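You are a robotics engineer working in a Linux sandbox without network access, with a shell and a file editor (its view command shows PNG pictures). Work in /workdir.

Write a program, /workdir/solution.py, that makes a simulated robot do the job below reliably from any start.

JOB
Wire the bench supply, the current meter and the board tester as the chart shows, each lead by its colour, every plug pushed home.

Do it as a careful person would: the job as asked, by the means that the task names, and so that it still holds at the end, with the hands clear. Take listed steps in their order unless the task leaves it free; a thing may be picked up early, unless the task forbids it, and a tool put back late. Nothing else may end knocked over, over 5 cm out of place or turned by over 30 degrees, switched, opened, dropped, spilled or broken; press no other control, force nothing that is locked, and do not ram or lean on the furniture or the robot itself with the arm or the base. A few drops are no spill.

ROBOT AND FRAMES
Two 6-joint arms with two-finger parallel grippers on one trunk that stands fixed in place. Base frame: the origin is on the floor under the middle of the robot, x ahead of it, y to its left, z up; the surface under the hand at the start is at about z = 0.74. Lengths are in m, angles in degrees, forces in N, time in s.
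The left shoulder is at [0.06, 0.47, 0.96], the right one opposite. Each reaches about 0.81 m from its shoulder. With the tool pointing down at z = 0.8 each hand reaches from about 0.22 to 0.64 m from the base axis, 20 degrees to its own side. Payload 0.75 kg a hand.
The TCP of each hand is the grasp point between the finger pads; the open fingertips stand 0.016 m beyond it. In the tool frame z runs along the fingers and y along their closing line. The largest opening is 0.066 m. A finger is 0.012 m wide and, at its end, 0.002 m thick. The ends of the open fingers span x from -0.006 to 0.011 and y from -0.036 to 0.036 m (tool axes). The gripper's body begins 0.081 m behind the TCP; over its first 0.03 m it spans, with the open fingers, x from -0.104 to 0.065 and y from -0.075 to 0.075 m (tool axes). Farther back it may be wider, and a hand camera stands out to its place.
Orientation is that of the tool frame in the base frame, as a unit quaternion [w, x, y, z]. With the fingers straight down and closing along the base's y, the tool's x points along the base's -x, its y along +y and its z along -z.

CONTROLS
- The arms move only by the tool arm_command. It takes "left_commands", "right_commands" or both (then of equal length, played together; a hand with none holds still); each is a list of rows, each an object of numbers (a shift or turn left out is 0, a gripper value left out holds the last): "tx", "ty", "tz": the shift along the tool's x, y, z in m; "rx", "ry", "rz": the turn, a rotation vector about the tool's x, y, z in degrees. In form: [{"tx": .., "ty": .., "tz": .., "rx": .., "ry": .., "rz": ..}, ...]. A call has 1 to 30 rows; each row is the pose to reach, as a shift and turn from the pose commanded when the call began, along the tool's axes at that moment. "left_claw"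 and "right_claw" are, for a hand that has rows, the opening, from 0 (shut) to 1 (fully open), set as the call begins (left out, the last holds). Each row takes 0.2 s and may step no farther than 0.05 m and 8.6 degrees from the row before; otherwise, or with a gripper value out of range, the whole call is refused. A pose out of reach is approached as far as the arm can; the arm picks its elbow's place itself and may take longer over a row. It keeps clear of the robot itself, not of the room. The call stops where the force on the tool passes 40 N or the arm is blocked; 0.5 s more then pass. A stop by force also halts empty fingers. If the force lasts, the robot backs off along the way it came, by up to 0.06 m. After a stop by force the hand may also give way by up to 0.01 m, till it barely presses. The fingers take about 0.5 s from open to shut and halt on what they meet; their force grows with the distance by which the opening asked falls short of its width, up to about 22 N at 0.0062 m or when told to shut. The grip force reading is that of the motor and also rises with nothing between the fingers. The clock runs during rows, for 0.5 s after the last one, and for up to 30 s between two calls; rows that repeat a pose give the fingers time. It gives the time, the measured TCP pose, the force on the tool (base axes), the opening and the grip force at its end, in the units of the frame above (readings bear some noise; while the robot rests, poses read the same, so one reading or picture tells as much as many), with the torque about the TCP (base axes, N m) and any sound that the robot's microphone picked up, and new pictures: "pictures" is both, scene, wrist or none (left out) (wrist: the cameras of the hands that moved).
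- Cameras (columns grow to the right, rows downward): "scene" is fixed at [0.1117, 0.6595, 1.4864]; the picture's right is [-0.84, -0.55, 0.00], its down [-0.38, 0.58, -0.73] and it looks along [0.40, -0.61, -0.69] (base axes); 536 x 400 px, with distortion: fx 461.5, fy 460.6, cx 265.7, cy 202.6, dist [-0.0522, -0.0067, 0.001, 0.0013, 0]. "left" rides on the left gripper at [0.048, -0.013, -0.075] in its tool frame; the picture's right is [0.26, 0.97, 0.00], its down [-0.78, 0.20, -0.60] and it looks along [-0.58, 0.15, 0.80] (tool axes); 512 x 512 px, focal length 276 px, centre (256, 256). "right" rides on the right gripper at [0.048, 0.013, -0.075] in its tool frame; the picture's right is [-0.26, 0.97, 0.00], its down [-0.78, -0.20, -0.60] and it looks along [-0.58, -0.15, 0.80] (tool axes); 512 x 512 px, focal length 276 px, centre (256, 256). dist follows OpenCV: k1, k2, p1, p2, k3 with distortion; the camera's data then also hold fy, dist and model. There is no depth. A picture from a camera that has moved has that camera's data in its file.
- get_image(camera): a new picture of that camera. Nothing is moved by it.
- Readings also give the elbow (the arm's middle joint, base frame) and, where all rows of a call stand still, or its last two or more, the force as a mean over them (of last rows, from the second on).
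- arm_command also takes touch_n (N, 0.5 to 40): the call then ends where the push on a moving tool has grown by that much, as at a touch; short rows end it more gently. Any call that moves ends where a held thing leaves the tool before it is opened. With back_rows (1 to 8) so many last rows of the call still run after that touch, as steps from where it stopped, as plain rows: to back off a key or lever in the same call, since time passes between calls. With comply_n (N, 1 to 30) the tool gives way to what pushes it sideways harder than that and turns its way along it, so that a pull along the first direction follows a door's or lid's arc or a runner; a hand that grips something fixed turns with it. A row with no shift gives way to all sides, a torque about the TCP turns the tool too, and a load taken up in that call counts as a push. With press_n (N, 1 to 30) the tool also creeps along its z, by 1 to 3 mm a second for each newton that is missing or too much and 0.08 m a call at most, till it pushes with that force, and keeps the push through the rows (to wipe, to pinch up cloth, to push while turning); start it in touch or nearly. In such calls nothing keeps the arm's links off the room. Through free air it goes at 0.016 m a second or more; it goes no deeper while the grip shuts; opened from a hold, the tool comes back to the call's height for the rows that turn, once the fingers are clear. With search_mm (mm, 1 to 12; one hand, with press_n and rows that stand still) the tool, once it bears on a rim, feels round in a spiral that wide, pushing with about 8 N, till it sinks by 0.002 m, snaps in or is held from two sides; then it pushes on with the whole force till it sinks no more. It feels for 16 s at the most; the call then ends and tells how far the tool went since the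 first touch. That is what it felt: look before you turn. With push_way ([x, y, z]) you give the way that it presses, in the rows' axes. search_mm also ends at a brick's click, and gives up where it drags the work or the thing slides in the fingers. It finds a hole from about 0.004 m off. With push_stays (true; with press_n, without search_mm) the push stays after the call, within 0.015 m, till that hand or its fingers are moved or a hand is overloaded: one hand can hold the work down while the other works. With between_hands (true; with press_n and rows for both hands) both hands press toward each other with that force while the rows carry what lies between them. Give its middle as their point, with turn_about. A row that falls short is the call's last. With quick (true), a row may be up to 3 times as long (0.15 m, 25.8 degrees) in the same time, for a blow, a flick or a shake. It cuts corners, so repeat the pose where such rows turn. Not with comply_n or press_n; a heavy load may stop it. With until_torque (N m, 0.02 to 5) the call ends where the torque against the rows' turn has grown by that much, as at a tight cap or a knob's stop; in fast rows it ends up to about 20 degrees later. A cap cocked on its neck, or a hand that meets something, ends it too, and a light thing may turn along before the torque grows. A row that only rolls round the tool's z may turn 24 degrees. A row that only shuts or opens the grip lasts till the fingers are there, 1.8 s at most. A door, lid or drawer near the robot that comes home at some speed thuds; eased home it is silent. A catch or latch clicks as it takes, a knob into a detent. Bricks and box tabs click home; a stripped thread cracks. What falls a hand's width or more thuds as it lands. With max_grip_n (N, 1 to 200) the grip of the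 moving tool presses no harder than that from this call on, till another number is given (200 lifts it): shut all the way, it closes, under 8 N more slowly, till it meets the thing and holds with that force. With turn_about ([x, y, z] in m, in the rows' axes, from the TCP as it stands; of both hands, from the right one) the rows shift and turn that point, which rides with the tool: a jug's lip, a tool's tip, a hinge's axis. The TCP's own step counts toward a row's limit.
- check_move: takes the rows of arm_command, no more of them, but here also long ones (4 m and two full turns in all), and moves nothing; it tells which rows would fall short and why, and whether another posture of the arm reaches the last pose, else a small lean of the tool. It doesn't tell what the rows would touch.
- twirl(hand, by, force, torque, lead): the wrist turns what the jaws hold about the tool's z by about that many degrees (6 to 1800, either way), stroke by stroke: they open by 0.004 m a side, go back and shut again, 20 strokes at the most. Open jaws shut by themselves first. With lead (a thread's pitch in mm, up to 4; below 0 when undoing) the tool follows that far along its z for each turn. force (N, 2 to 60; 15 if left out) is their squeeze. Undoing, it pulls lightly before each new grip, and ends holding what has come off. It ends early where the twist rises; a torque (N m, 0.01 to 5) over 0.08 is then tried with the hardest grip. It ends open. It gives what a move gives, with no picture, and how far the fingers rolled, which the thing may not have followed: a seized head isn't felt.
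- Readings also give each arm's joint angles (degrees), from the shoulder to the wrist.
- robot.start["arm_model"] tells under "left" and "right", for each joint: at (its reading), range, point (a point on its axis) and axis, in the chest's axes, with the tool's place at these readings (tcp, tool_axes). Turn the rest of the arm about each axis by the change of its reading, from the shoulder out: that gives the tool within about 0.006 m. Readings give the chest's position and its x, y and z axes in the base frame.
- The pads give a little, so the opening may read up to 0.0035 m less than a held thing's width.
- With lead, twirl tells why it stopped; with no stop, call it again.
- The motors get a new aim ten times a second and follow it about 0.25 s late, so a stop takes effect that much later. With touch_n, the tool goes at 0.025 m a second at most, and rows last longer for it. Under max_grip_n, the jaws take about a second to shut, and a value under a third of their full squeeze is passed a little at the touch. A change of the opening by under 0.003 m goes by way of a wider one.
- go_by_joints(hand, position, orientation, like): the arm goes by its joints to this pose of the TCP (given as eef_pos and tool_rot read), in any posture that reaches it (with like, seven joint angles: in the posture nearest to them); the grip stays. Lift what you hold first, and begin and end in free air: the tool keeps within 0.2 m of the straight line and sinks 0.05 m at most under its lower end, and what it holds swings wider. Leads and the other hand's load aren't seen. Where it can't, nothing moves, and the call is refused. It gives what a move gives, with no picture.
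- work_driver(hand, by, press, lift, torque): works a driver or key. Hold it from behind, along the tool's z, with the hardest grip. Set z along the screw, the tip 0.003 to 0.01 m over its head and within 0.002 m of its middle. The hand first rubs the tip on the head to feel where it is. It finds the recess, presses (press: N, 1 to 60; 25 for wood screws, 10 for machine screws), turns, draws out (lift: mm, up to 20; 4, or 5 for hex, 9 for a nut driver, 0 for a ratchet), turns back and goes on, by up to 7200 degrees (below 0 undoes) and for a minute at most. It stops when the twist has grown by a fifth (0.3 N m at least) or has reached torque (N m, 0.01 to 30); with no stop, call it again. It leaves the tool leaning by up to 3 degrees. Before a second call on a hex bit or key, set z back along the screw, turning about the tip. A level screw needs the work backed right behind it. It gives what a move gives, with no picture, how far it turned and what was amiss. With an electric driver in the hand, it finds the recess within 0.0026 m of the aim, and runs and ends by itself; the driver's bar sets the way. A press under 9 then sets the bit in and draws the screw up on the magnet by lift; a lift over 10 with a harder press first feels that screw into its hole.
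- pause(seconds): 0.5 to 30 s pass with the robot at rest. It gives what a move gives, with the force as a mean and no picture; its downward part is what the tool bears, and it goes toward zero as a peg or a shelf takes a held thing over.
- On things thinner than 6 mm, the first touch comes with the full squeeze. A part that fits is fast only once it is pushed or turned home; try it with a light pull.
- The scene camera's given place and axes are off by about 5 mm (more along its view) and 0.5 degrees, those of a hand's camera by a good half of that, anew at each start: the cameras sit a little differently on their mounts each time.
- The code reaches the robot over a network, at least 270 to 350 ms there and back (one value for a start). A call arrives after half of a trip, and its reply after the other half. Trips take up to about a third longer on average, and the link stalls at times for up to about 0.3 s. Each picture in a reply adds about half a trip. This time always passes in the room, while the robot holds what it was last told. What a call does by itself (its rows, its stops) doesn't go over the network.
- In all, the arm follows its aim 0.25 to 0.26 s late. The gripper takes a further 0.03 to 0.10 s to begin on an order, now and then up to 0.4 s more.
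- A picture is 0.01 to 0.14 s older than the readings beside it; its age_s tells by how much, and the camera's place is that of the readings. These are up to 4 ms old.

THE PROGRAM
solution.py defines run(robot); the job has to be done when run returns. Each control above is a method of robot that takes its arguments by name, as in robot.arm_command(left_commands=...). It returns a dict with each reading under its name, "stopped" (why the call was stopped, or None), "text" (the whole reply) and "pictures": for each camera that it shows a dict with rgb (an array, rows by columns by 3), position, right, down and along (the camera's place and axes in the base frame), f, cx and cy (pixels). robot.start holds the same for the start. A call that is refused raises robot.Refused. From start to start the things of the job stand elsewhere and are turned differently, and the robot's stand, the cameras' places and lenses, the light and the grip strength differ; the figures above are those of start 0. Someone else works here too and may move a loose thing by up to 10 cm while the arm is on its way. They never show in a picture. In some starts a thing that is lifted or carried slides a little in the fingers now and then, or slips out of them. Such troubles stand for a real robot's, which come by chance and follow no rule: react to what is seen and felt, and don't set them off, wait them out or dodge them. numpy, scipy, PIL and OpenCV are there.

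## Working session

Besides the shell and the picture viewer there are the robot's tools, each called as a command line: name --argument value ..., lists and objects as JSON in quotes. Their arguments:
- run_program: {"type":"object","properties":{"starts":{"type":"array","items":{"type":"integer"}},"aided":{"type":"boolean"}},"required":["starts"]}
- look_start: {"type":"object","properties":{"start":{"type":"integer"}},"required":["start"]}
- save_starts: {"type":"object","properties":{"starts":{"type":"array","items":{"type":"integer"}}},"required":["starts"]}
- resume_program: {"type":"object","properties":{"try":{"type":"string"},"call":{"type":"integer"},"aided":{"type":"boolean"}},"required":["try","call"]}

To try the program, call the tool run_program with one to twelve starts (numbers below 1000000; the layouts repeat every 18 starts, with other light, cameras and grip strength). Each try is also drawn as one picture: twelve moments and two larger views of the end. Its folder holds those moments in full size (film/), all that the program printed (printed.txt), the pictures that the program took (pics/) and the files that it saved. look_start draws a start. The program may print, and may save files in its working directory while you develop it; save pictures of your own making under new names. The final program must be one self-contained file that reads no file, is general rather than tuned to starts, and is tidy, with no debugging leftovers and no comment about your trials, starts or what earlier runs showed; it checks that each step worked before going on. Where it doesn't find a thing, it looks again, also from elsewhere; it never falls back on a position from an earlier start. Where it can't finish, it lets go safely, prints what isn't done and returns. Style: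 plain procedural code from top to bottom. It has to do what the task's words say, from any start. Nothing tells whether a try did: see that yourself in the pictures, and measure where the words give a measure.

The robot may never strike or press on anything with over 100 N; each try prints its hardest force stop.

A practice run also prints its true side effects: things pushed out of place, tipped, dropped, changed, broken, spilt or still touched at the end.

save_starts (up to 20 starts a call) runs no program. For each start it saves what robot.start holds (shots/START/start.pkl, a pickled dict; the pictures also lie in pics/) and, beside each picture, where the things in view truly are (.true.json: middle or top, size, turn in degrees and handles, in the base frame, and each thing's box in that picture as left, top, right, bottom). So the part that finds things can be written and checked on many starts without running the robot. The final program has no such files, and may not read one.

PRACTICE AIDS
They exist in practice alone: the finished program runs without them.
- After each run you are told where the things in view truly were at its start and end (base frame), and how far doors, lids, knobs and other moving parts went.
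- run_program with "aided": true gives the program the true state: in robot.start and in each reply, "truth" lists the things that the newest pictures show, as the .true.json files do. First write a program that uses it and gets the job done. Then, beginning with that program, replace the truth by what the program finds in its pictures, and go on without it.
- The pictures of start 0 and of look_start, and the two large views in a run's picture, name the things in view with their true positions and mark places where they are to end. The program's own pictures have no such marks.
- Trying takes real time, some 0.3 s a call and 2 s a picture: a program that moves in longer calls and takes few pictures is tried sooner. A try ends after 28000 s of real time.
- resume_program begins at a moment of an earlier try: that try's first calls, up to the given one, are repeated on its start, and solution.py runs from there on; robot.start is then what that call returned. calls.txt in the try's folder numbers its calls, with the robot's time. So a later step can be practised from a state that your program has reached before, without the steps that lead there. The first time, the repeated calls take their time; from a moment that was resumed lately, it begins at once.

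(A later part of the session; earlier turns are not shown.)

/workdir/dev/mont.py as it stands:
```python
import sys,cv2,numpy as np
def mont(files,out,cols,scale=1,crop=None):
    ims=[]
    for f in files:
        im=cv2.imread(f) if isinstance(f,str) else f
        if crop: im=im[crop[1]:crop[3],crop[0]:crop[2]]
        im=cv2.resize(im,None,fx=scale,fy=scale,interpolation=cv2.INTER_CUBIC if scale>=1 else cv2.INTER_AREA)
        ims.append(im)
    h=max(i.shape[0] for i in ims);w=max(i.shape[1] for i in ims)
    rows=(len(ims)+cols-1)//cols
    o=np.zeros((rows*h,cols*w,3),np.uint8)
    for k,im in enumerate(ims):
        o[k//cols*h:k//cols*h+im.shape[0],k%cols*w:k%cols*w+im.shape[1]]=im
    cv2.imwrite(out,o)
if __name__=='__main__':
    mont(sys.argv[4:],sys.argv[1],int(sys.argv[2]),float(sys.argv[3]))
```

View /workdir/v/a.png

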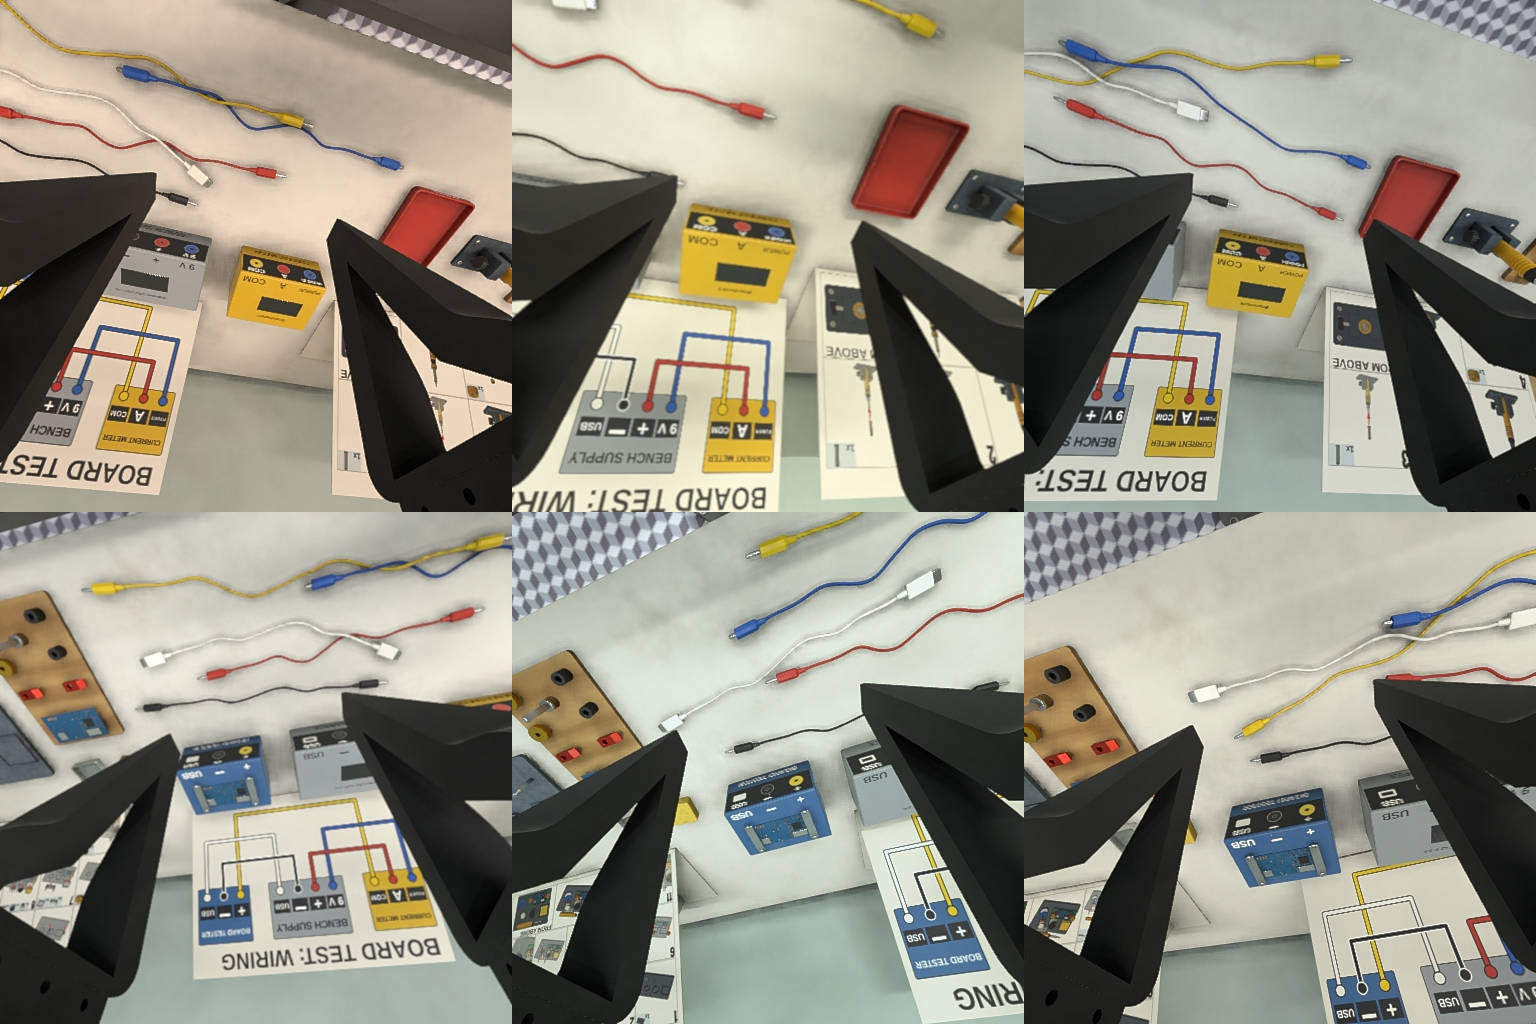

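```bash
cd /workdir; cat > dev/base.py <<'E'
import numpy as np, pickle, os, time
from scipy.spatial.transform import Rotation as Rot
LOG=[]
S={}
def pose(r,h):
    q=r[h+'_tool_rot']
    return np.array(r[h+'_eef_pos'],float), Rot.from_quat([q[1],q[2],q[3],q[0]]).as_matrix()
def orient(yaw=0,pitch=0,roll=0):
    return Rot.from_euler('ZYX',[yaw,-pitch,roll],degrees=True).as_matrix()@np.diag([-1.,1,-1])
def note(r,tag=''):
    S['r']=r
    LOG.append(dict(r,tag=tag,cmd={h:S.get(h) for h in ('left','right')}))
    return r
def begin(robot):
    S['robot']=robot
    for h in ('left','right'): S[h]=pose(robot.start,h)
    note(robot.start,'start')
def move(h,p,R,claw=None,pics='none',step=0.03,turn=7,tag='',hold=0,**kw):
    p0,R0=S[h]
    p=np.array(p,float)
    d=R0.T@(p-p0); w=Rot.from_matrix(R0.T@R).as_rotvec(degrees=True)
    n=int(min(30-hold,max(1,np.ceil(np.linalg.norm(d)/step),np.ceil(np.linalg.norm(w)/turn))))
    rows=[dict(zip(('tx','ty','tz','rx','ry','rz'),map(float,np.r_[d,w]*min(k,n)/n))) for k in range(1,n+1+hold)]
    a={h+'_commands':rows,'pictures':pics}
    if claw is not None: a[h+'_claw']=claw
    r=S['robot'].arm_command(**a,**kw)
    S[h]=(p,R)
    note(r,tag)
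    pm,Rm=pose(r,h)
    print(tag,h,'t',r['time_s'],'cmd',p.round(4),'err',((pm-p)*1000).round(1),Rot.from_matrix(Rm@R.T).as_rotvec(degrees=True).round(2),'F',r[h+'_ft_force'],'gap',r[h+'_finger_gap'],r['stopped'])
    return r
def end():
    pickle.dump(LOG,open('log.pkl','wb'))
E
cat dev/base.py > solution.py; cat >> solution.py <<'E'
def run(robot):
    begin(robot)
    print(os.getcwd(), os.path.exists('/workdir/dev/base.py'), robot.start.keys())
    t=time.time()
    move('right',[0.3,-0.35,1.0],orient(),tag='park')
    h='left'
    r=move(h,[0.40,0.22,0.92],orient(),pics='wrist',tag='a')
    print(r['text']); print(r.get('truth'))
    move(h,[0.42,0.22,0.82],orient(),pics='both',tag='b')
    move(h,[0.44,0.22,0.80],orient(0,30),pics='both',tag='c')
    move(h,[0.44,0.05,0.80],orient(0,30),pics='both',tag='d')
    move(h,[0.44,-0.11,0.80],orient(0,30),pics='both',tag='e')
    move(h,[0.344,0.091,0.79],orient(90,0),pics='both',tag='f')
    move(h,[0.344,0.091,0.79],orient(90,0),pics='both',tag='g',claw=0.2,hold=3)
    move(h,[0.289,0.221,0.79],orient(83,0),pics='both',tag='h',claw=0.5)
    move(h,[0.327,0.293,0.79],orient(86,0),pics='both',tag='i')
    move(h,[0.327,0.293,0.9],orient(0,0),pics='both',tag='j',claw=0)
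    print('real',time.time()-t)
    end()
E
```

```text
(no output)
```

run_program --starts '[0]' --aided true

```text
start 0: the program ran to its end; ended at 28 s after 11 calls; force stops 0; side effects: none; picture: runs/003_start0/film.png
truly, at the start (base frame, m): yellow patch lead middle [0.312, 0.059, 0.742]; yellow patch plug middle [0.327, 0.293, 0.746], turned -4.0 degrees; yellow patch plug middle [0.297, -0.174, 0.746], turned -4.0 degrees; blue patch lead middle [0.269, 0.053, 0.743]; blue patch plug middle [0.289, 0.221, 0.746], turned -7.0 degrees; blue patch plug middle [0.25, -0.115, 0.746], turned -7.0 degrees; white patch lead middle [0.344, -0.078, 0.742]; white patch plug middle [0.344, 0.091, 0.744], turned 0.0 degrees; white patch plug middle [0.344, -0.246, 0.744], turned 0.0 degrees; red patch lead middle [0.398, 0.149, 0.743]; red patch plug middle [0.435, 0.317, 0.746], turned -12.0 degrees; red patch plug middle [0.361, -0.019, 0.746], turned -12.0 degrees; black patch lead middle [0.438, -0.079, 0.743]; black patch plug middle [0.456, 0.092, 0.746], turned -6.0 degrees; black patch plug middle [0.42, -0.25, 0.746], turned -6.0 degrees; black spacer middle [0.253, -0.353, 0.757], turned -90.0 degrees
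truly, at the end (base frame, m): yellow patch lead middle [0.312, 0.059, 0.742]; yellow patch plug middle [0.327, 0.293, 0.746], turned -4.0 degrees; yellow patch plug middle [0.297, -0.174, 0.746], turned -4.0 degrees; blue patch lead middle [0.269, 0.053, 0.743]; blue patch plug middle [0.289, 0.221, 0.746], turned -7.0 degrees; blue patch plug middle [0.25, -0.115, 0.746], turned -7.0 degrees; white patch lead middle [0.344, -0.078, 0.742]; white patch plug middle [0.344, 0.091, 0.744], turned 0.0 degrees; white patch plug middle [0.344, -0.246, 0.744], turned 0.0 degrees; red patch lead middle [0.398, 0.149, 0.743]; red patch plug middle [0.435, 0.317, 0.746], turned -12.0 degrees; black patch lead middle [0.438, -0.079, 0.743]; black patch plug middle [0.42, -0.25, 0.746], turned -6.0 degrees; scrap tray middle [0.385, 0.45, 0.749], turned -90.0 degrees; reel spindle middle [0.275, -0.395, 0.776], turned -90.0 degrees; black spacer middle [0.299, -0.353, 0.757], turned -90.0 degrees
], [0.344, 0.07, 0.744], [0.344, -0.225, 0.744]], 'top_z': 0.745}, {'name': 'white patch plug', 'centre': [0.344, 0.091, 0.744], 'size': [0.016, 0.009, 0.047], 'yaw': 0.0, 'tilt': 90, 'foot_top_z': [0.74, 0.749]}, {'name': 'white patch plug', 'centre': [0.344, -0.246, 0.744], 'size': [0.016, 0.009, 0.047], 'yaw': 0.0, 'tilt': 90, 'foot_top_z': [0.74, 0.749]}, {'name': 'red patch lead', 'centre': [0.398, 0.149, 0.743], 'corners': [[0.43, 0.293, 0.746], [0.43, 0.293, 0.746], [0.366, 0.005, 0.746], [0.366, 0.005, 0.746]], 'top_z': 0.746}, {'name': 'red patch plug', 'centre': [0.435, 0.317, 0.746], 'size': [0.012, 0.012, 0.054], 'yaw': -12.0, 'tilt': 90, 'foot_top_z': [0.74, 0.752]}, {'name': 'red patch plug', 'centre': [0.361, -0.019, 0.746], 'size': [0.012, 0.012, 0.054], 'yaw': -12.0, 'tilt':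 90, 'foot_top_z': [0.74, 0.752]}, {'name': 'black patch lead', 'centre': [0.438, -0.079, 0.743], 'corners': [[0.454, 0.067, 0.746], [0.454, 0.067, 0.746], [0.422, -0.225, 0.746], [0.422, -0.225, 0.746]], 'top_z': 0.746}, {'name': 'black patch plug', 'centre': [0.456, 0.092, 0.746], 'size': [0.012, 0.012, 0.054], 'yaw': -6.0, 'tilt': 90, 'foot_top_z': [0.74, 0.752]}, {'name': 'black patch plug', 'centre': [0.42, -0.25, 0.746], 'size': [0.012, 0.012, 0.054], 'yaw': -6.0, 'tilt': 90, 'foot_top_z': [0.74, 0.752]}, {'name': 'reel spindle', 'centre': [0.275, -0.395, 0.776], 'size': [0.016, 0.016, 0.054], 'yaw': -90.0, 'tilt': 0, 'foot_top_z': [0.749, 0.803]}]
b left t 6.8 cmd [0.42 0.22 0.82] err [ 0.8 -3.7  4.8] [-0.34  0.   -0.23] F [1.3, -0.6, 3.0] gap 0.066 None
c left t 9.0 cmd [0.44 0.22 0.8 ] err [ 1.3 -1.4 -1.7] [-0.29  0.34  0.63] F [5.6, -4.2, -1.1] gap 0.066 None
d left t 11.4 cmd [0.44 0.05 0.8 ] err [-1.3  0.1  1.3] [ 0.03 -0.13 -0.11] F [-4.9, 9.8, 1.9] gap 0.066 None
e left t 13.7 cmd [ 0.44 -0.11  0.8 ] err [ 0.  47.6  2.5] [ 0.   -0.16  0.  ] F [-6.8, 14.1, 2.5] gap 0.066 None
f left t 17.7 cmd [0.344 0.091 0.79 ] err [-1.  47.8 -6.7] [ 0.65  0.49 -0.65] F [7.9, -7.4, -3.5] gap 0.066 None
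g left t 20.1 cmd [0.344 0.091 0.79 ] err [-1.5 47.9 -6.7] [ 0.41  0.57 -0.16] F [7.9, -8.5, -4.9] gap 0.0137 None
h left t 22.3 cmd [0.289 0.221 0.79 ] err [ 1.7 45.5 -2.8] [0.02 0.32 0.11] F [5.7, -5.7, -4.1] gap 0.0326 None
i left t 24.1 cmd [0.327 0.293 0.79 ] err [ 0.6 46.  -3.2] [-0.16  0.17 -0.21] F [8.0, -4.4, -4.9] gap 0.0326 None
j left t 27.8 cmd [0.327 0.293 0.9  ] err [-4.6 49.1 -6.8] [-0.34  1.15  0.  ] F [-0.5, 0.0, -6.4] gap 0.0 None
real 17.907691955566406
```

```bash
cd /workdir; ls runs/003_start0 runs/003_start0/*/; head -c 2500 runs/003_start0/printed.txt; cat runs/003_start0/calls.txt | cut -c1-200; python3 dev/mont.py v/a.png 3 1 $(ls runs/003_start0/pics/*left.png | tail -n 9)
```

```text
runs/003_start0:
calls.txt
film
film.png
log.pkl
pics
printed.txt
solution.py

runs/003_start0/film/:
00_0s.png
01_7s.png
02_9s.png
03_11s.png
04_14s.png
05_18s.png
06_18s.png
07_20s.png
08_22s.png
09_24s.png
10_28s.png
11_28s.png

runs/003_start0/pics/:
000_left.json
000_left.png
000_right.json
000_right.png
000_scene.json
000_scene.png
002_left.json
002_left.png
003_left.json
003_left.png
003_scene.json
003_scene.png
004_left.json
004_left.png
004_scene.json
004_scene.png
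005_left.json
005_left.png
005_scene.json
005_scene.png
006_left.json
006_left.png
006_scene.json
006_scene.png
007_left.json
007_left.png
007_scene.json
007_scene.png
008_left.json
008_left.png
008_scene.json
008_scene.png
009_left.json
009_left.png
009_scene.json
009_scene.png
010_left.json
010_left.png
010_scene.json
010_scene.png
011_left.json
011_left.png
011_scene.json
011_scene.png
/workdir/runs/003_start0 True dict_keys(['stopped', 'text', 'time_s', 'left_eef_pos', 'left_tool_rot', 'left_ft_force', 'left_wrist_torque', 'left_finger_gap', 'left_gripper_force', 'left_joint angles', 'left_elbow', 'right_eef_pos', 'right_tool_rot', 'right_ft_force', 'right_wrist_torque', 'right_finger_gap', 'right_gripper_force', 'right_joint angles', 'right_elbow', 'chest position', 'chest axes', 'truth', 'pictures', 'arm_model'])
park right t 2.7 cmd [ 0.3  -0.35  1.  ] err [ 1.6  1.9 -0.2] [ 0.34  0.46 -0.23] F [6.7, 3.3, 1.2] gap 0.0662 None
a left t 5.0 cmd [0.4  0.22 0.92] err [ 0.2 -2.3  6.2] [-0.34 -0.23 -0.11] F [1.5, -0.7, 3.6] gap 0.066 None
time_s: 5.0
left_eef_pos: [0.4002, 0.2177, 0.9262]
left_tool_rot: [0.002, 0.001, 1.0, -0.003]
left_ft_force: [1.5, -0.7, 3.6]
left_wrist_torque: [0.19, 0.13, 0.01]
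left_finger_gap: 0.066
left_gripper_force: 0.0
left_joint angles: [36.5, 16.3, 0.0, 94.2, 0.2, 69.1, 36.3]
left_elbow: [0.173, 0.3856, 1.2317]
right_eef_pos: [0.3013, -0.3482, 0.9995]
right_tool_rot: [-0.004, 0.002, 1.0, 0.003]
right_ft_force: [6.2, 2.3, 2.5]
right_wrist_torque: [-0.17, 0.17, 0.01]
right_finger_gap: 0.0662
right_gripper_force: 0.1
right_joint angles: [26.3, -15.2, 0.0, 117.9, 0.6, 77.7, 26.4]
right_elbow: [0.0409, -0.4796, 1.2662]
left joints allow a turn about the tool's z of: [210.0, -130.0]
chest position: [-0.0, 0.0002, 0.96]
chest axes: [[1.0, 0.0, 0.0], [0.0, 1.0, 0.0], [0.0, 0.0, 1.0]]
[{'name': 'yellow patch lead', 'centre': [0.312, 0.059, 0.742], 'corners': [[0.326, 0.268, 0.746], [0.326, 0.268, 0.746], [0.298, -0.149, 0.746], [0.298, -0.149, 0.746]], 'top_z': 0.746}, {'name': 'yellow patch plug', 'centre': [0.327, 0.293, 0.746], 'size': [0.012, 0.012, 0.054], 'yaw': -4.0, 'tilt': 90, 'foot_top_z': [0.74, 0.752]}, {'name': 'yellow patch plug', 'centre': [0.297, -0.174, 0.746], 'size': [0.012, 0.012, 0.054], 'yaw': -4.0, 'tilt': 90, 'foot_top_z': [0.74, 0.752]}, {'name': 'blue patch lead', 'centre': [0.269, 0.053, 0.743], 'corners': [[0.286, 0.199, 0.746], [0.286, 0.199, 0.746], [0.253, -0.093, 0.746], [0.253, -0.093, 0.746]], 'top_z': 0.746}, {'name': 'blue patch plug', 'centre': [0.289, 0.221, 0.746], 'size': [0.012, 0.012, 0.048], 'yaw': -7.0, 'tilt': 90, 'foot_top_z': [0.74, 0.752]}, {'name': 'blue patch plug', 'centre': [0.25, -0.115, 0.746], 'size': [0.012, 0.012, 0.048], 'yaw': -7.0, 'tilt': 90, 'foot_top_z': [0.74, 0.752]}, {'name': 'white patch lead', 'centre': [0.344, -0.078, 0.742], 'corners': [[0.344, -0.2251 2.7 s arm_command
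2 5.0 s arm_command
3 6.8 s arm_command
4 9.0 s arm_command
5 11.4 s arm_command
6 13.7 s arm_command
7 17.7 s arm_command
8 20.1 s arm_command
9 22.3 s arm_command
10 24.1 s arm_command
11 27.8 s arm_command
```

View /workdir/v/a.png

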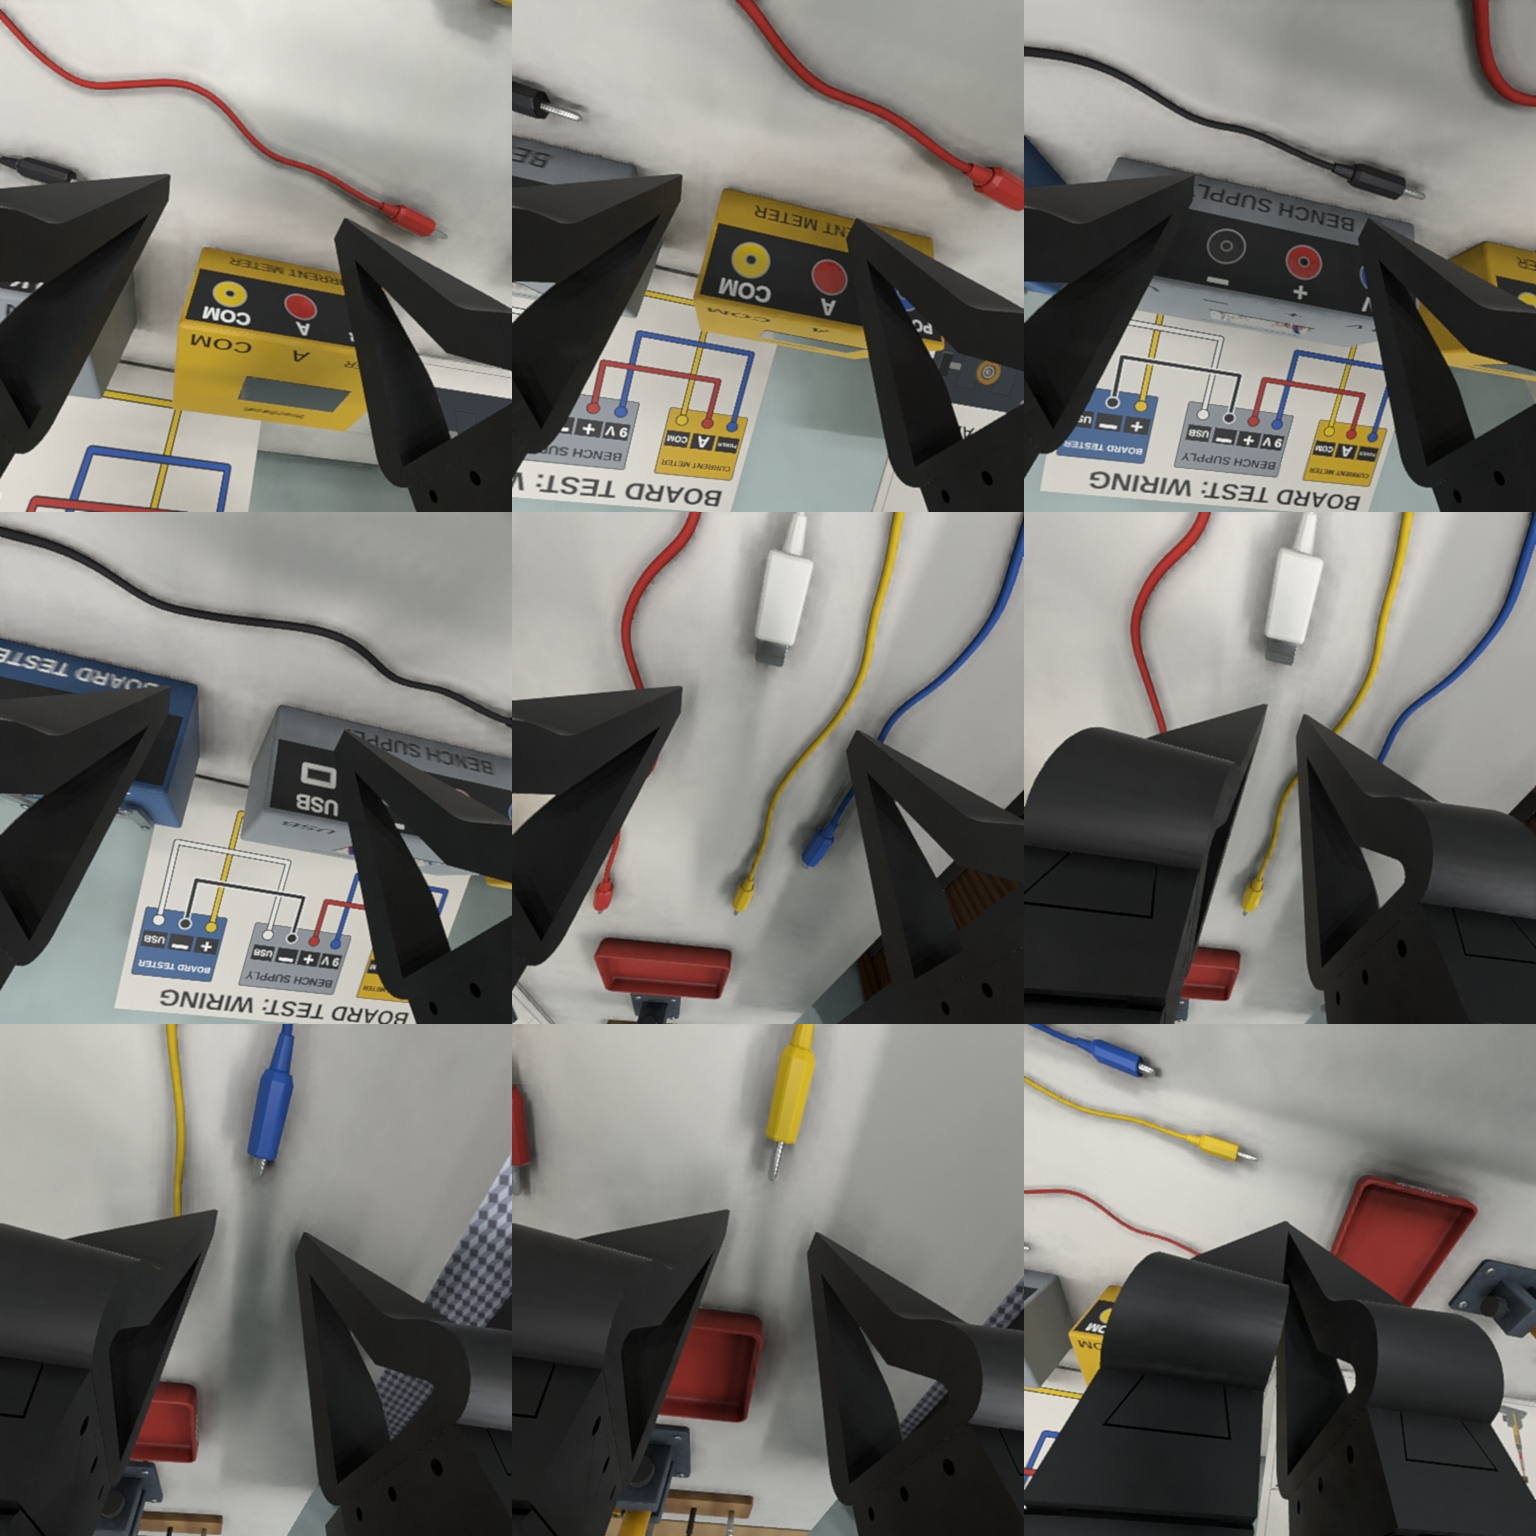

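```bash
cd /workdir; cat >> dev/base.py <<'E'
def rz(a):
    c,s=np.cos(a),np.sin(a); return np.array([[c,-s,0],[s,c,0],[0,0,1.]])
def ry(a):
    c,s=np.cos(a),np.sin(a); return np.array([[c,0,s],[0,1.,0],[-s,0,c]])
SG={'left':-1,'right':1}
UP=np.array([0.06,0,0.3]); FORE=0.3; HAND=0.2
def shoulder(h): return np.array([0.06,-0.47*SG[h],0.96])
def fk(h,q):
    a=np.radians(q); s=SG[h]
    R2=rz(s*a[0])@ry(a[1]); R3=R2@ry(a[2]); R=R3@rz(s*a[3])@ry(a[4])@rz(s*a[5])
    return shoulder(h)+R2@UP+R3[:,2]*FORE+R[:,2]*HAND,R
def ik(h,p,R):
    s=SG[h]; w=p-R[:,2]*HAND-shoulder(h)
    L=np.linalg.norm(UP); d=np.linalg.norm(w)
    c=(d*d-L*L-FORE**2)/(2*L*FORE)
    if abs(c)>1: return None
    e=np.arccos(c); off=np.arctan2(UP[0],UP[2])
    a1=np.arctan2(w[1],w[0])
    a2=np.arctan2(np.hypot(w[0],w[1]),w[2])-np.arctan2(FORE*np.sin(e),L+FORE*np.cos(e))-off
    a3=e+off
    M=(rz(a1)@ry(a2+a3)).T@R
    return np.degrees([s*a1,a2,a3,s*np.arctan2(M[1,2],M[0,2]),np.arccos(M[2,2]),s*np.arctan2(M[2,1],-M[2,0])])
def joints(r,h): return np.delete(np.array(r[h+'_joint angles']),2)
E
python3 - <<'E'
import sys; sys.path.insert(0,'dev')
from base import *
np.set_printoptions(suppress=True,precision=2,linewidth=200)
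L=pickle.load(open('runs/003_start0/log.pkl','rb'))
for r in L:
    h='left'
    p,R=pose(r,h); q=joints(r,h); pf,Rf=fk(h,q)
    qc=ik(h,*r['cmd'][h])
    print(r['tag'],(pf-p)*1000,Rot.from_matrix(Rf@R.T).as_rotvec(degrees=True),q,ik(h,p,R)-q, None if qc is None else qc-ik(h,p,R))
E
```

```text
start [-0.01 -0.49 -0.07] [-0.04  0.07 -0.08] [50.2  6.8 77.4  0.  96.8 50. ] [-0.01 -0.09  0.1  -0.07 -0.03  0.07] [0. 0. 0. 0. 0. 0.]
park [-0.01 -0.49  0.03] [-0.04  0.07 -0.08] [50.2  6.8 77.4  0.  96.8 50. ] [-0.01 -0.09  0.12 -0.07 -0.05  0.07] [ 0.    0.   -0.02 -0.    0.02 -0.  ]
a [ 0.4  -0.54 -0.15] [-0.04  0.02 -0.01] [36.5 16.3 94.2  0.2 69.1 36.3] [-0.   -0.12  0.14 -0.05 -0.02  0.03] [-0.17  0.39  0.68 -0.15 -0.68 -0.  ]
b [ 0.27 -0.17 -0.4 ] [ 0.03 -0.02  0.  ] [35.  28.2 96.7  0.3 54.9 34.6] [-0.01 -0.09  0.07  0.04  0.03 -0.04] [-0.21  0.2   0.76 -0.34 -0.77  0.22]
c [ 0.33 -0.54 -0.29] [-0.06  0.04 -0.02] [ 41.7  26.3 113.9 -50.3  25.3  85.9] [ 0.01 -0.1   0.13 -0.15  0.04  0.14] [ 0.05 -0.51  0.67 -1.07 -0.17  0.37]
d [ 0.45 -0.09 -0.55] [-0.01  0.04 -0.05] [ 56.4  43.8  78.7 -35.7  45.6  79. ] [ 0.06 -0.1   0.1  -0.07  0.06  0.14] [-0.15  0.31 -0.37  0.22  0.03 -0.2 ]
e [ 0.11 -0.06 -0.52] [ 0.03 -0.04 -0.09] [ 62.3  70.4  25.2 -28.   71.5  68.2] [-0.   -0.04 -0.03  0.04  0.09  0.05] None
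f [ 0.73 -0.6  -0.43] [ 0.01 -0.02 -0.02] [ 49.5  32.8  98.2  -0.1  49.8 138.9] [ 0.01 -0.18  0.24  0.03 -0.05  0.01] [  3.64   4.44 -10.23   0.07   4.98   4.24]
g [ 0.28 -0.05 -0.48] [-0.02  0.06 -0.14] [ 49.4  32.6  98.6   0.3  49.5 138.9] [ 0.05 -0.1   0.08 -0.08  0.    0.25] [  3.7    4.56 -10.46  -0.22   5.22   4.01]
h [ 0.22 -0.43 -0.79] [-0.06 -0.02  0.02] [ 41.3  15.5 129.8   0.4  34.9 124.1] [-0.01 -0.17  0.04 -0.05  0.18  0.01] [ 6.11  3.21 -6.7  -0.35  3.24  6.29]
i [-0.04 -0.22 -0.5 ] [-0.06  0.16 -0.09] [ 25.9  14.3 132.    0.6  33.9 111.1] [ 0.04 -0.15  0.09 -0.22 -0.06  0.31] [ 7.6   2.15 -4.92 -0.38  2.68  8.13]
j [ 0.16 -0.24 -0.55] [ 0.13  0.17 -0.1 ] [ 25.5  -2.2 126.6   0.9  56.7  24.9] [-0.06 -0.23  0.15  0.06 -0.12 -0.  ] [ 8.11  3.54 -5.9  -0.96  1.47  8.64]
```

```bash
cd /workdir; python3 - <<'E'
import sys; sys.path.insert(0,'dev')
from base import *
np.set_printoptions(suppress=True,precision=3,linewidth=200)
L=pickle.load(open('runs/003_start0/log.pkl','rb'))
def hit(p,u,v,z):
    d=p['along']+p['right']*(u-p['cx'])/p['f']+p['down']*(v-p['cy'])/p['f']
    return p['position']+d*(z-p['position'][2])/d[2]
P={r['tag']:r['pictures'].get('left') for r in L if r.get('pictures')}
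print(hit(P['b'],202,248,.74),hit(P['b'],432,222,.746))
print(hit(P['c'],725-512,189,.74),hit(P['c'],932-512,238,.74))
print(hit(P['d'],1118-1024,157,.74),hit(P['d'],1412-1024,225,.74),hit(P['d'],1378-1024,181,.746))
print(hit(P['e'],198,685-512,.74),hit(P['e'],283,706-512,.74))
print(hit(P['f'],783-512,600-512,.744),hit(P['h'],272,1115-1024,.746),hit(P['i'],792-512,1098-1024,.746))
E
cat dev/base.py > solution.py; cat >> solution.py <<'E'
def run(robot):
    begin(robot)
    rng=np.random.default_rng(1)
    move('right',[0.3,-0.4,1.0],orient(),tag='park')
    for h,ys in (('left',(0.22,0.04)),('right',(-0.15,0.02))):
        for y in ys:
            k=0
            while k<12:
                yaw=rng.uniform(-35,35); pitch=rng.uniform(5,38); roll=rng.uniform(-8,8)
                R=orient(yaw,pitch,roll)
                p=np.array([0.5,y,0.80+rng.uniform(0,0.06)])-orient(yaw)@[-rng.uniform(0.03,0.09),0,0]+[0,rng.uniform(-0.02,0.02),0]
                p[2]=max(p[2],0.82)
                q=ik(h,p,R)
                if q is None or q[2]<30 or q[4]<20 or abs(q[3])>80: continue
                k+=1
                move(h,p,R,pics='wrist',tag='view',hold=1)
        move(h,[0.3,-0.4*SG[h],1.0],orient(),tag='park')
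    end()
E
```

```text
[0.49  0.194 0.74 ] [0.429 0.333 0.746]
[0.5   0.198 0.74 ] [0.496 0.335 0.74 ]
[ 0.5   -0.039  0.74 ] [0.495 0.143 0.74 ] [0.459 0.098 0.746]
[ 0.494 -0.093  0.74 ] [ 0.493 -0.042  0.74 ]
[0.348 0.099 0.744] [0.29  0.228 0.746] [0.327 0.295 0.746]
```

run_program --starts '[0]'

```text
start 0: the program ran to its end; ended at 116 s after 51 calls; force stops 0; side effects: none; picture: runs/004_start0/film.png
truly, at the start (base frame, m): yellow patch lead middle [0.312, 0.059, 0.742]; yellow patch plug middle [0.327, 0.293, 0.746], turned -4.0 degrees; yellow patch plug middle [0.297, -0.174, 0.746], turned -4.0 degrees; blue patch lead middle [0.269, 0.053, 0.743]; blue patch plug middle [0.289, 0.221, 0.746], turned -7.0 degrees; blue patch plug middle [0.25, -0.115, 0.746], turned -7.0 degrees; white patch lead middle [0.344, -0.078, 0.742]; white patch plug middle [0.344, 0.091, 0.744], turned 0.0 degrees; white patch plug middle [0.344, -0.246, 0.744], turned 0.0 degrees; red patch lead middle [0.398, 0.149, 0.743]; red patch plug middle [0.435, 0.317, 0.746], turned -12.0 degrees; red patch plug middle [0.361, -0.019, 0.746], turned -12.0 degrees; black patch lead middle [0.438, -0.079, 0.743]; black patch plug middle [0.456, 0.092, 0.746], turned -6.0 degrees; black patch plug middle [0.42, -0.25, 0.746], turned -6.0 degrees; black spacer middle [0.253, -0.353, 0.757], turned -90.0 degrees
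truly, at the end (base frame, m): yellow patch lead middle [0.312, 0.059, 0.742]; yellow patch plug middle [0.327, 0.293, 0.746], turned -4.0 degrees; yellow patch plug middle [0.297, -0.174, 0.746], turned -4.0 degrees; blue patch lead middle [0.269, 0.053, 0.743]; blue patch plug middle [0.289, 0.221, 0.746], turned -7.0 degrees; blue patch plug middle [0.25, -0.115, 0.746], turned -7.0 degrees; white patch lead middle [0.344, -0.078, 0.742]; white patch plug middle [0.344, 0.091, 0.744], turned 0.0 degrees; white patch plug middle [0.344, -0.246, 0.744], turned 0.0 degrees; red patch lead middle [0.398, 0.149, 0.743]; red patch plug middle [0.435, 0.317, 0.746], turned -12.0 degrees; black patch lead middle [0.438, -0.079, 0.743]; black patch plug middle [0.456, 0.092, 0.746], turned -6.0 degrees; black patch plug middle [0.42, -0.25, 0.746], turned -6.0 degrees; reel spindle middle [0.275, -0.395, 0.776], turned -90.0 degrees; black spacer middle [0.299, -0.353, 0.757], turned -90.0 degrees
None
view right t 77.2 cmd [ 0.4464 -0.1149  0.8464] err [-0.2  1.7  1.9] [ 0.45 -0.08  0.01] F [-3.6, -7.4, 1.7] gap 0.0662 None
view right t 79.2 cmd [ 0.4667 -0.1106  0.8342] err [ 0.3 -0.2  2.3] [ 0.23 -0.06 -0.08] F [-9.4, -7.4, 1.4] gap 0.0662 None
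view right t 81.1 cmd [ 0.4575 -0.1455  0.843 ] err [ 0.2  1.6 -9.1] [-0.19  1.08 -0.05] F [9.0, 9.0, -4.2] gap 0.0662 None
view right t 82.8 cmd [ 0.4515 -0.1017  0.8322] err [-1.3  0.9  2. ] [ 0.05 -0.04  0.52] F [-10.0, -9.7, 0.0] gap 0.0662 None
view right t 84.4 cmd [ 0.4593 -0.1389  0.836 ] err [ -1.4  -0.1 -10. ] [-0.34  1.21 -0.24] F [8.2, 8.5, -3.1] gap 0.0662 None
view right t 86.2 cmd [ 0.4358 -0.1517  0.839 ] err [-0.8 -0.  -8.1] [-0.8   0.85 -0.26] F [9.2, 9.0, -3.6] gap 0.0662 None
view right t 88.2 cmd [ 0.4689 -0.164   0.8231] err [1.7 2.2 5.3] [ 0.75 -0.03 -0.26] F [1.2, 1.1, 3.2] gap 0.0662 None
view right t 90.7 cmd [ 0.4307 -0.0157  0.8578] err [1.2 1.5 2. ] [-0.14 -0.23  0.02] F [-9.9, -13.4, 0.0] gap 0.0662 None
view right t 92.6 cmd [ 0.4497 -0.0252  0.82  ] err [ -0.8  -0.9 -12.4] [-0.73  0.87 -0.12] F [8.1, 11.5, -4.2] gap 0.0662 None
view right t 94.7 cmd [0.4238 0.0242 0.8484] err [-0.7  1.   0.8] [-0.08  0.28  0.21] F [-7.6, -16.2, -0.7] gap 0.0662 None
view right t 96.3 cmd [0.4668 0.0316 0.82  ] err [ 0.4 -1.2  1.1] [-0.22  0.19 -0.47] F [-9.2, -13.8, 2.2] gap 0.0662 None
view right t 98.0 cmd [4.666e-01 6.000e-04 8.453e-01] err [ -1.5  -0.7 -14.2] [-1.27  0.79 -0.28] F [8.6, 14.1, -3.8] gap 0.0662 None
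view right t 100.1 cmd [ 0.4553 -0.0063  0.82  ] err [-1.4 -0.8 -4.2] [-0.17  0.36 -0.04] F [-4.1, -4.7, -1.4] gap 0.0662 None
view right t 102.3 cmd [0.4318 0.0133 0.8568] err [0.1 0.8 1.7] [ 0.27  0.15 -0.01] F [-9.5, -14.3, -1.1] gap 0.0662 None
view right t 104.0 cmd [ 0.4215 -0.0072  0.8488] err [ -1.1  -0.2 -13.2] [-1.07  0.95 -0.12] F [12.0, 14.8, -2.8] gap 0.0662 None
view right t 106.3 cmd [0.4234 0.0209 0.8567] err [-1.3  0.8 -8.8] [-0.84  0.5  -0.04] F [5.8, 11.2, -2.3] gap 0.0662 None
view right t 108.1 cmd [0.4457 0.0135 0.8592] err [-0.1 -0.   2.1] [-0.17  0.18  0.26] F [-8.4, -14.6, 0.2] gap 0.0662 None
view right t 110.1 cmd [0.4195 0.006  0.82  ] err [ -2.6  -0.2 -12.9] [-1.08  0.71 -0.08] F [8.2, 12.2, -4.6] gap 0.0662 None
view right t 111.7 cmd [0.4515 0.0129 0.82  ] err [ 1.6 -0.3  1.1] [-0.13 -0.07 -0.04] F [-10.2, -14.5, 0.9] gap 0.0662 None
park right t 116.0 cmd [ 0.3 -0.4  1. ] err [ 2.7  1.2 -1.1] [ 0.8  -0.11  0.11] F [5.0, 2.2, 0.7] gap 0.0662 None
```

```bash
cd /workdir; cat > dev/sheet.py <<'E'
import sys,cv2,numpy as np,glob,os
sys.path.insert(0,os.path.dirname(__file__))
from mont import mont
def sheet(files,out,cols,scale,rot=True,crop=None):
    ims=[]
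    for f in files:
        im=cv2.imread(f)
        if crop: im=im[crop[1]:crop[3],crop[0]:crop[2]]
        if rot and 'scene' not in f and 'film' not in f: im=im[::-1,::-1].copy()
        im=cv2.resize(im,None,fx=scale,fy=scale,interpolation=cv2.INTER_CUBIC if scale>=1 else cv2.INTER_AREA)
        cv2.putText(im,os.path.basename(f)[:5],(3,14),0,0.5,(255,0,255),1)
        ims.append(im)
    mont(ims,out,cols)
if __name__=='__main__':
    sheet(sys.argv[4:],sys.argv[1],int(sys.argv[2]),float(sys.argv[3]))
E
python3 dev/sheet.py v/a.png 8 0.42 $(ls runs/004_start0/pics/*.png | tail -n 48)
```

```text
(no output)
```

View /workdir/v/a.png

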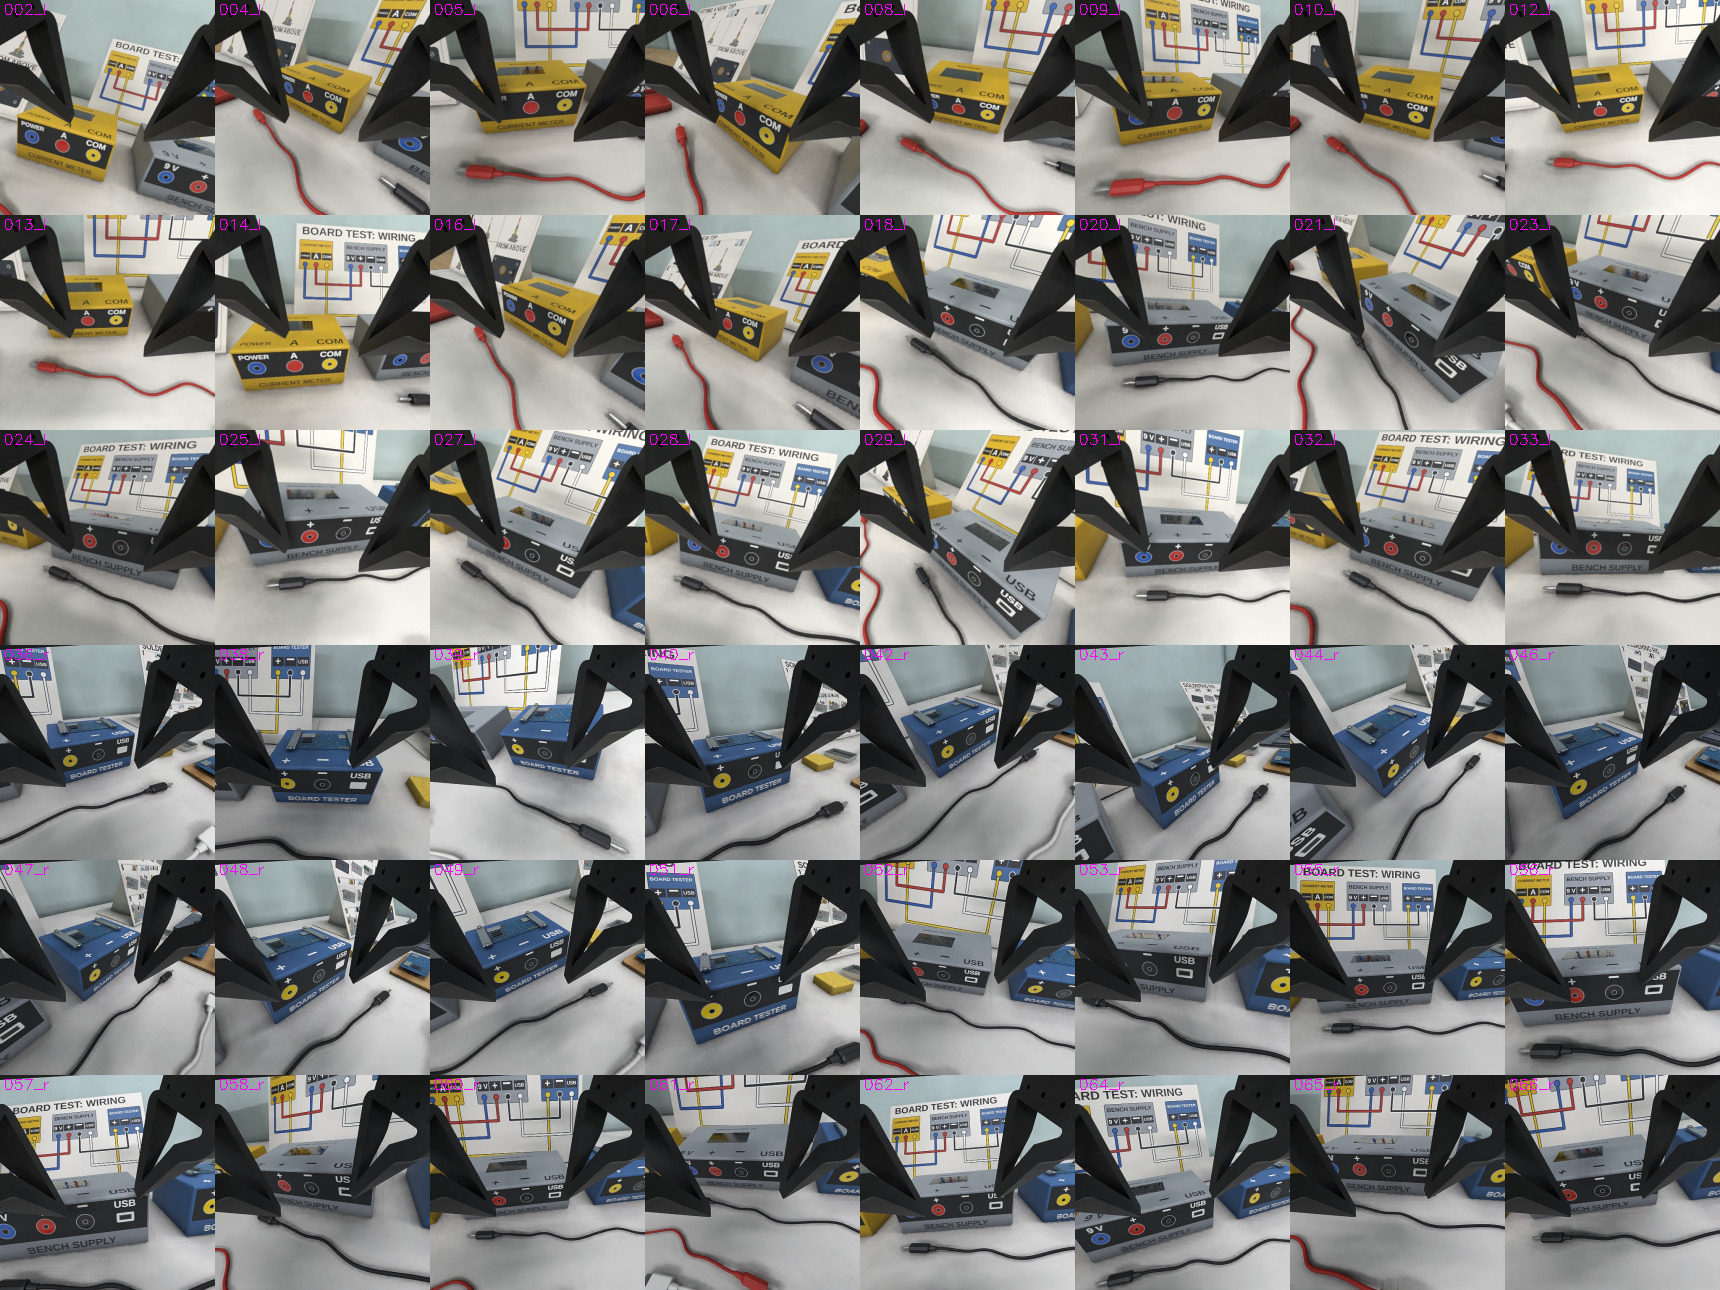

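```bash
cd /workdir; python3 - <<'E'
import sys; sys.path.insert(0,'dev')
import cv2
from mont import mont
d='runs/004_start0/pics/'
def g(n,c): return cv2.imread(d+n)[::-1,::-1][c[1]:c[1]+200,c[0]:c[0]+330]
mont([g('014_left.png',(10,230)),g('038_right.png',(100,200)),g('057_right.png',(0,240)),g('064_right.png',(0,240))],'v/a.png',2,2.5)
E
```

```text
(no output)
```

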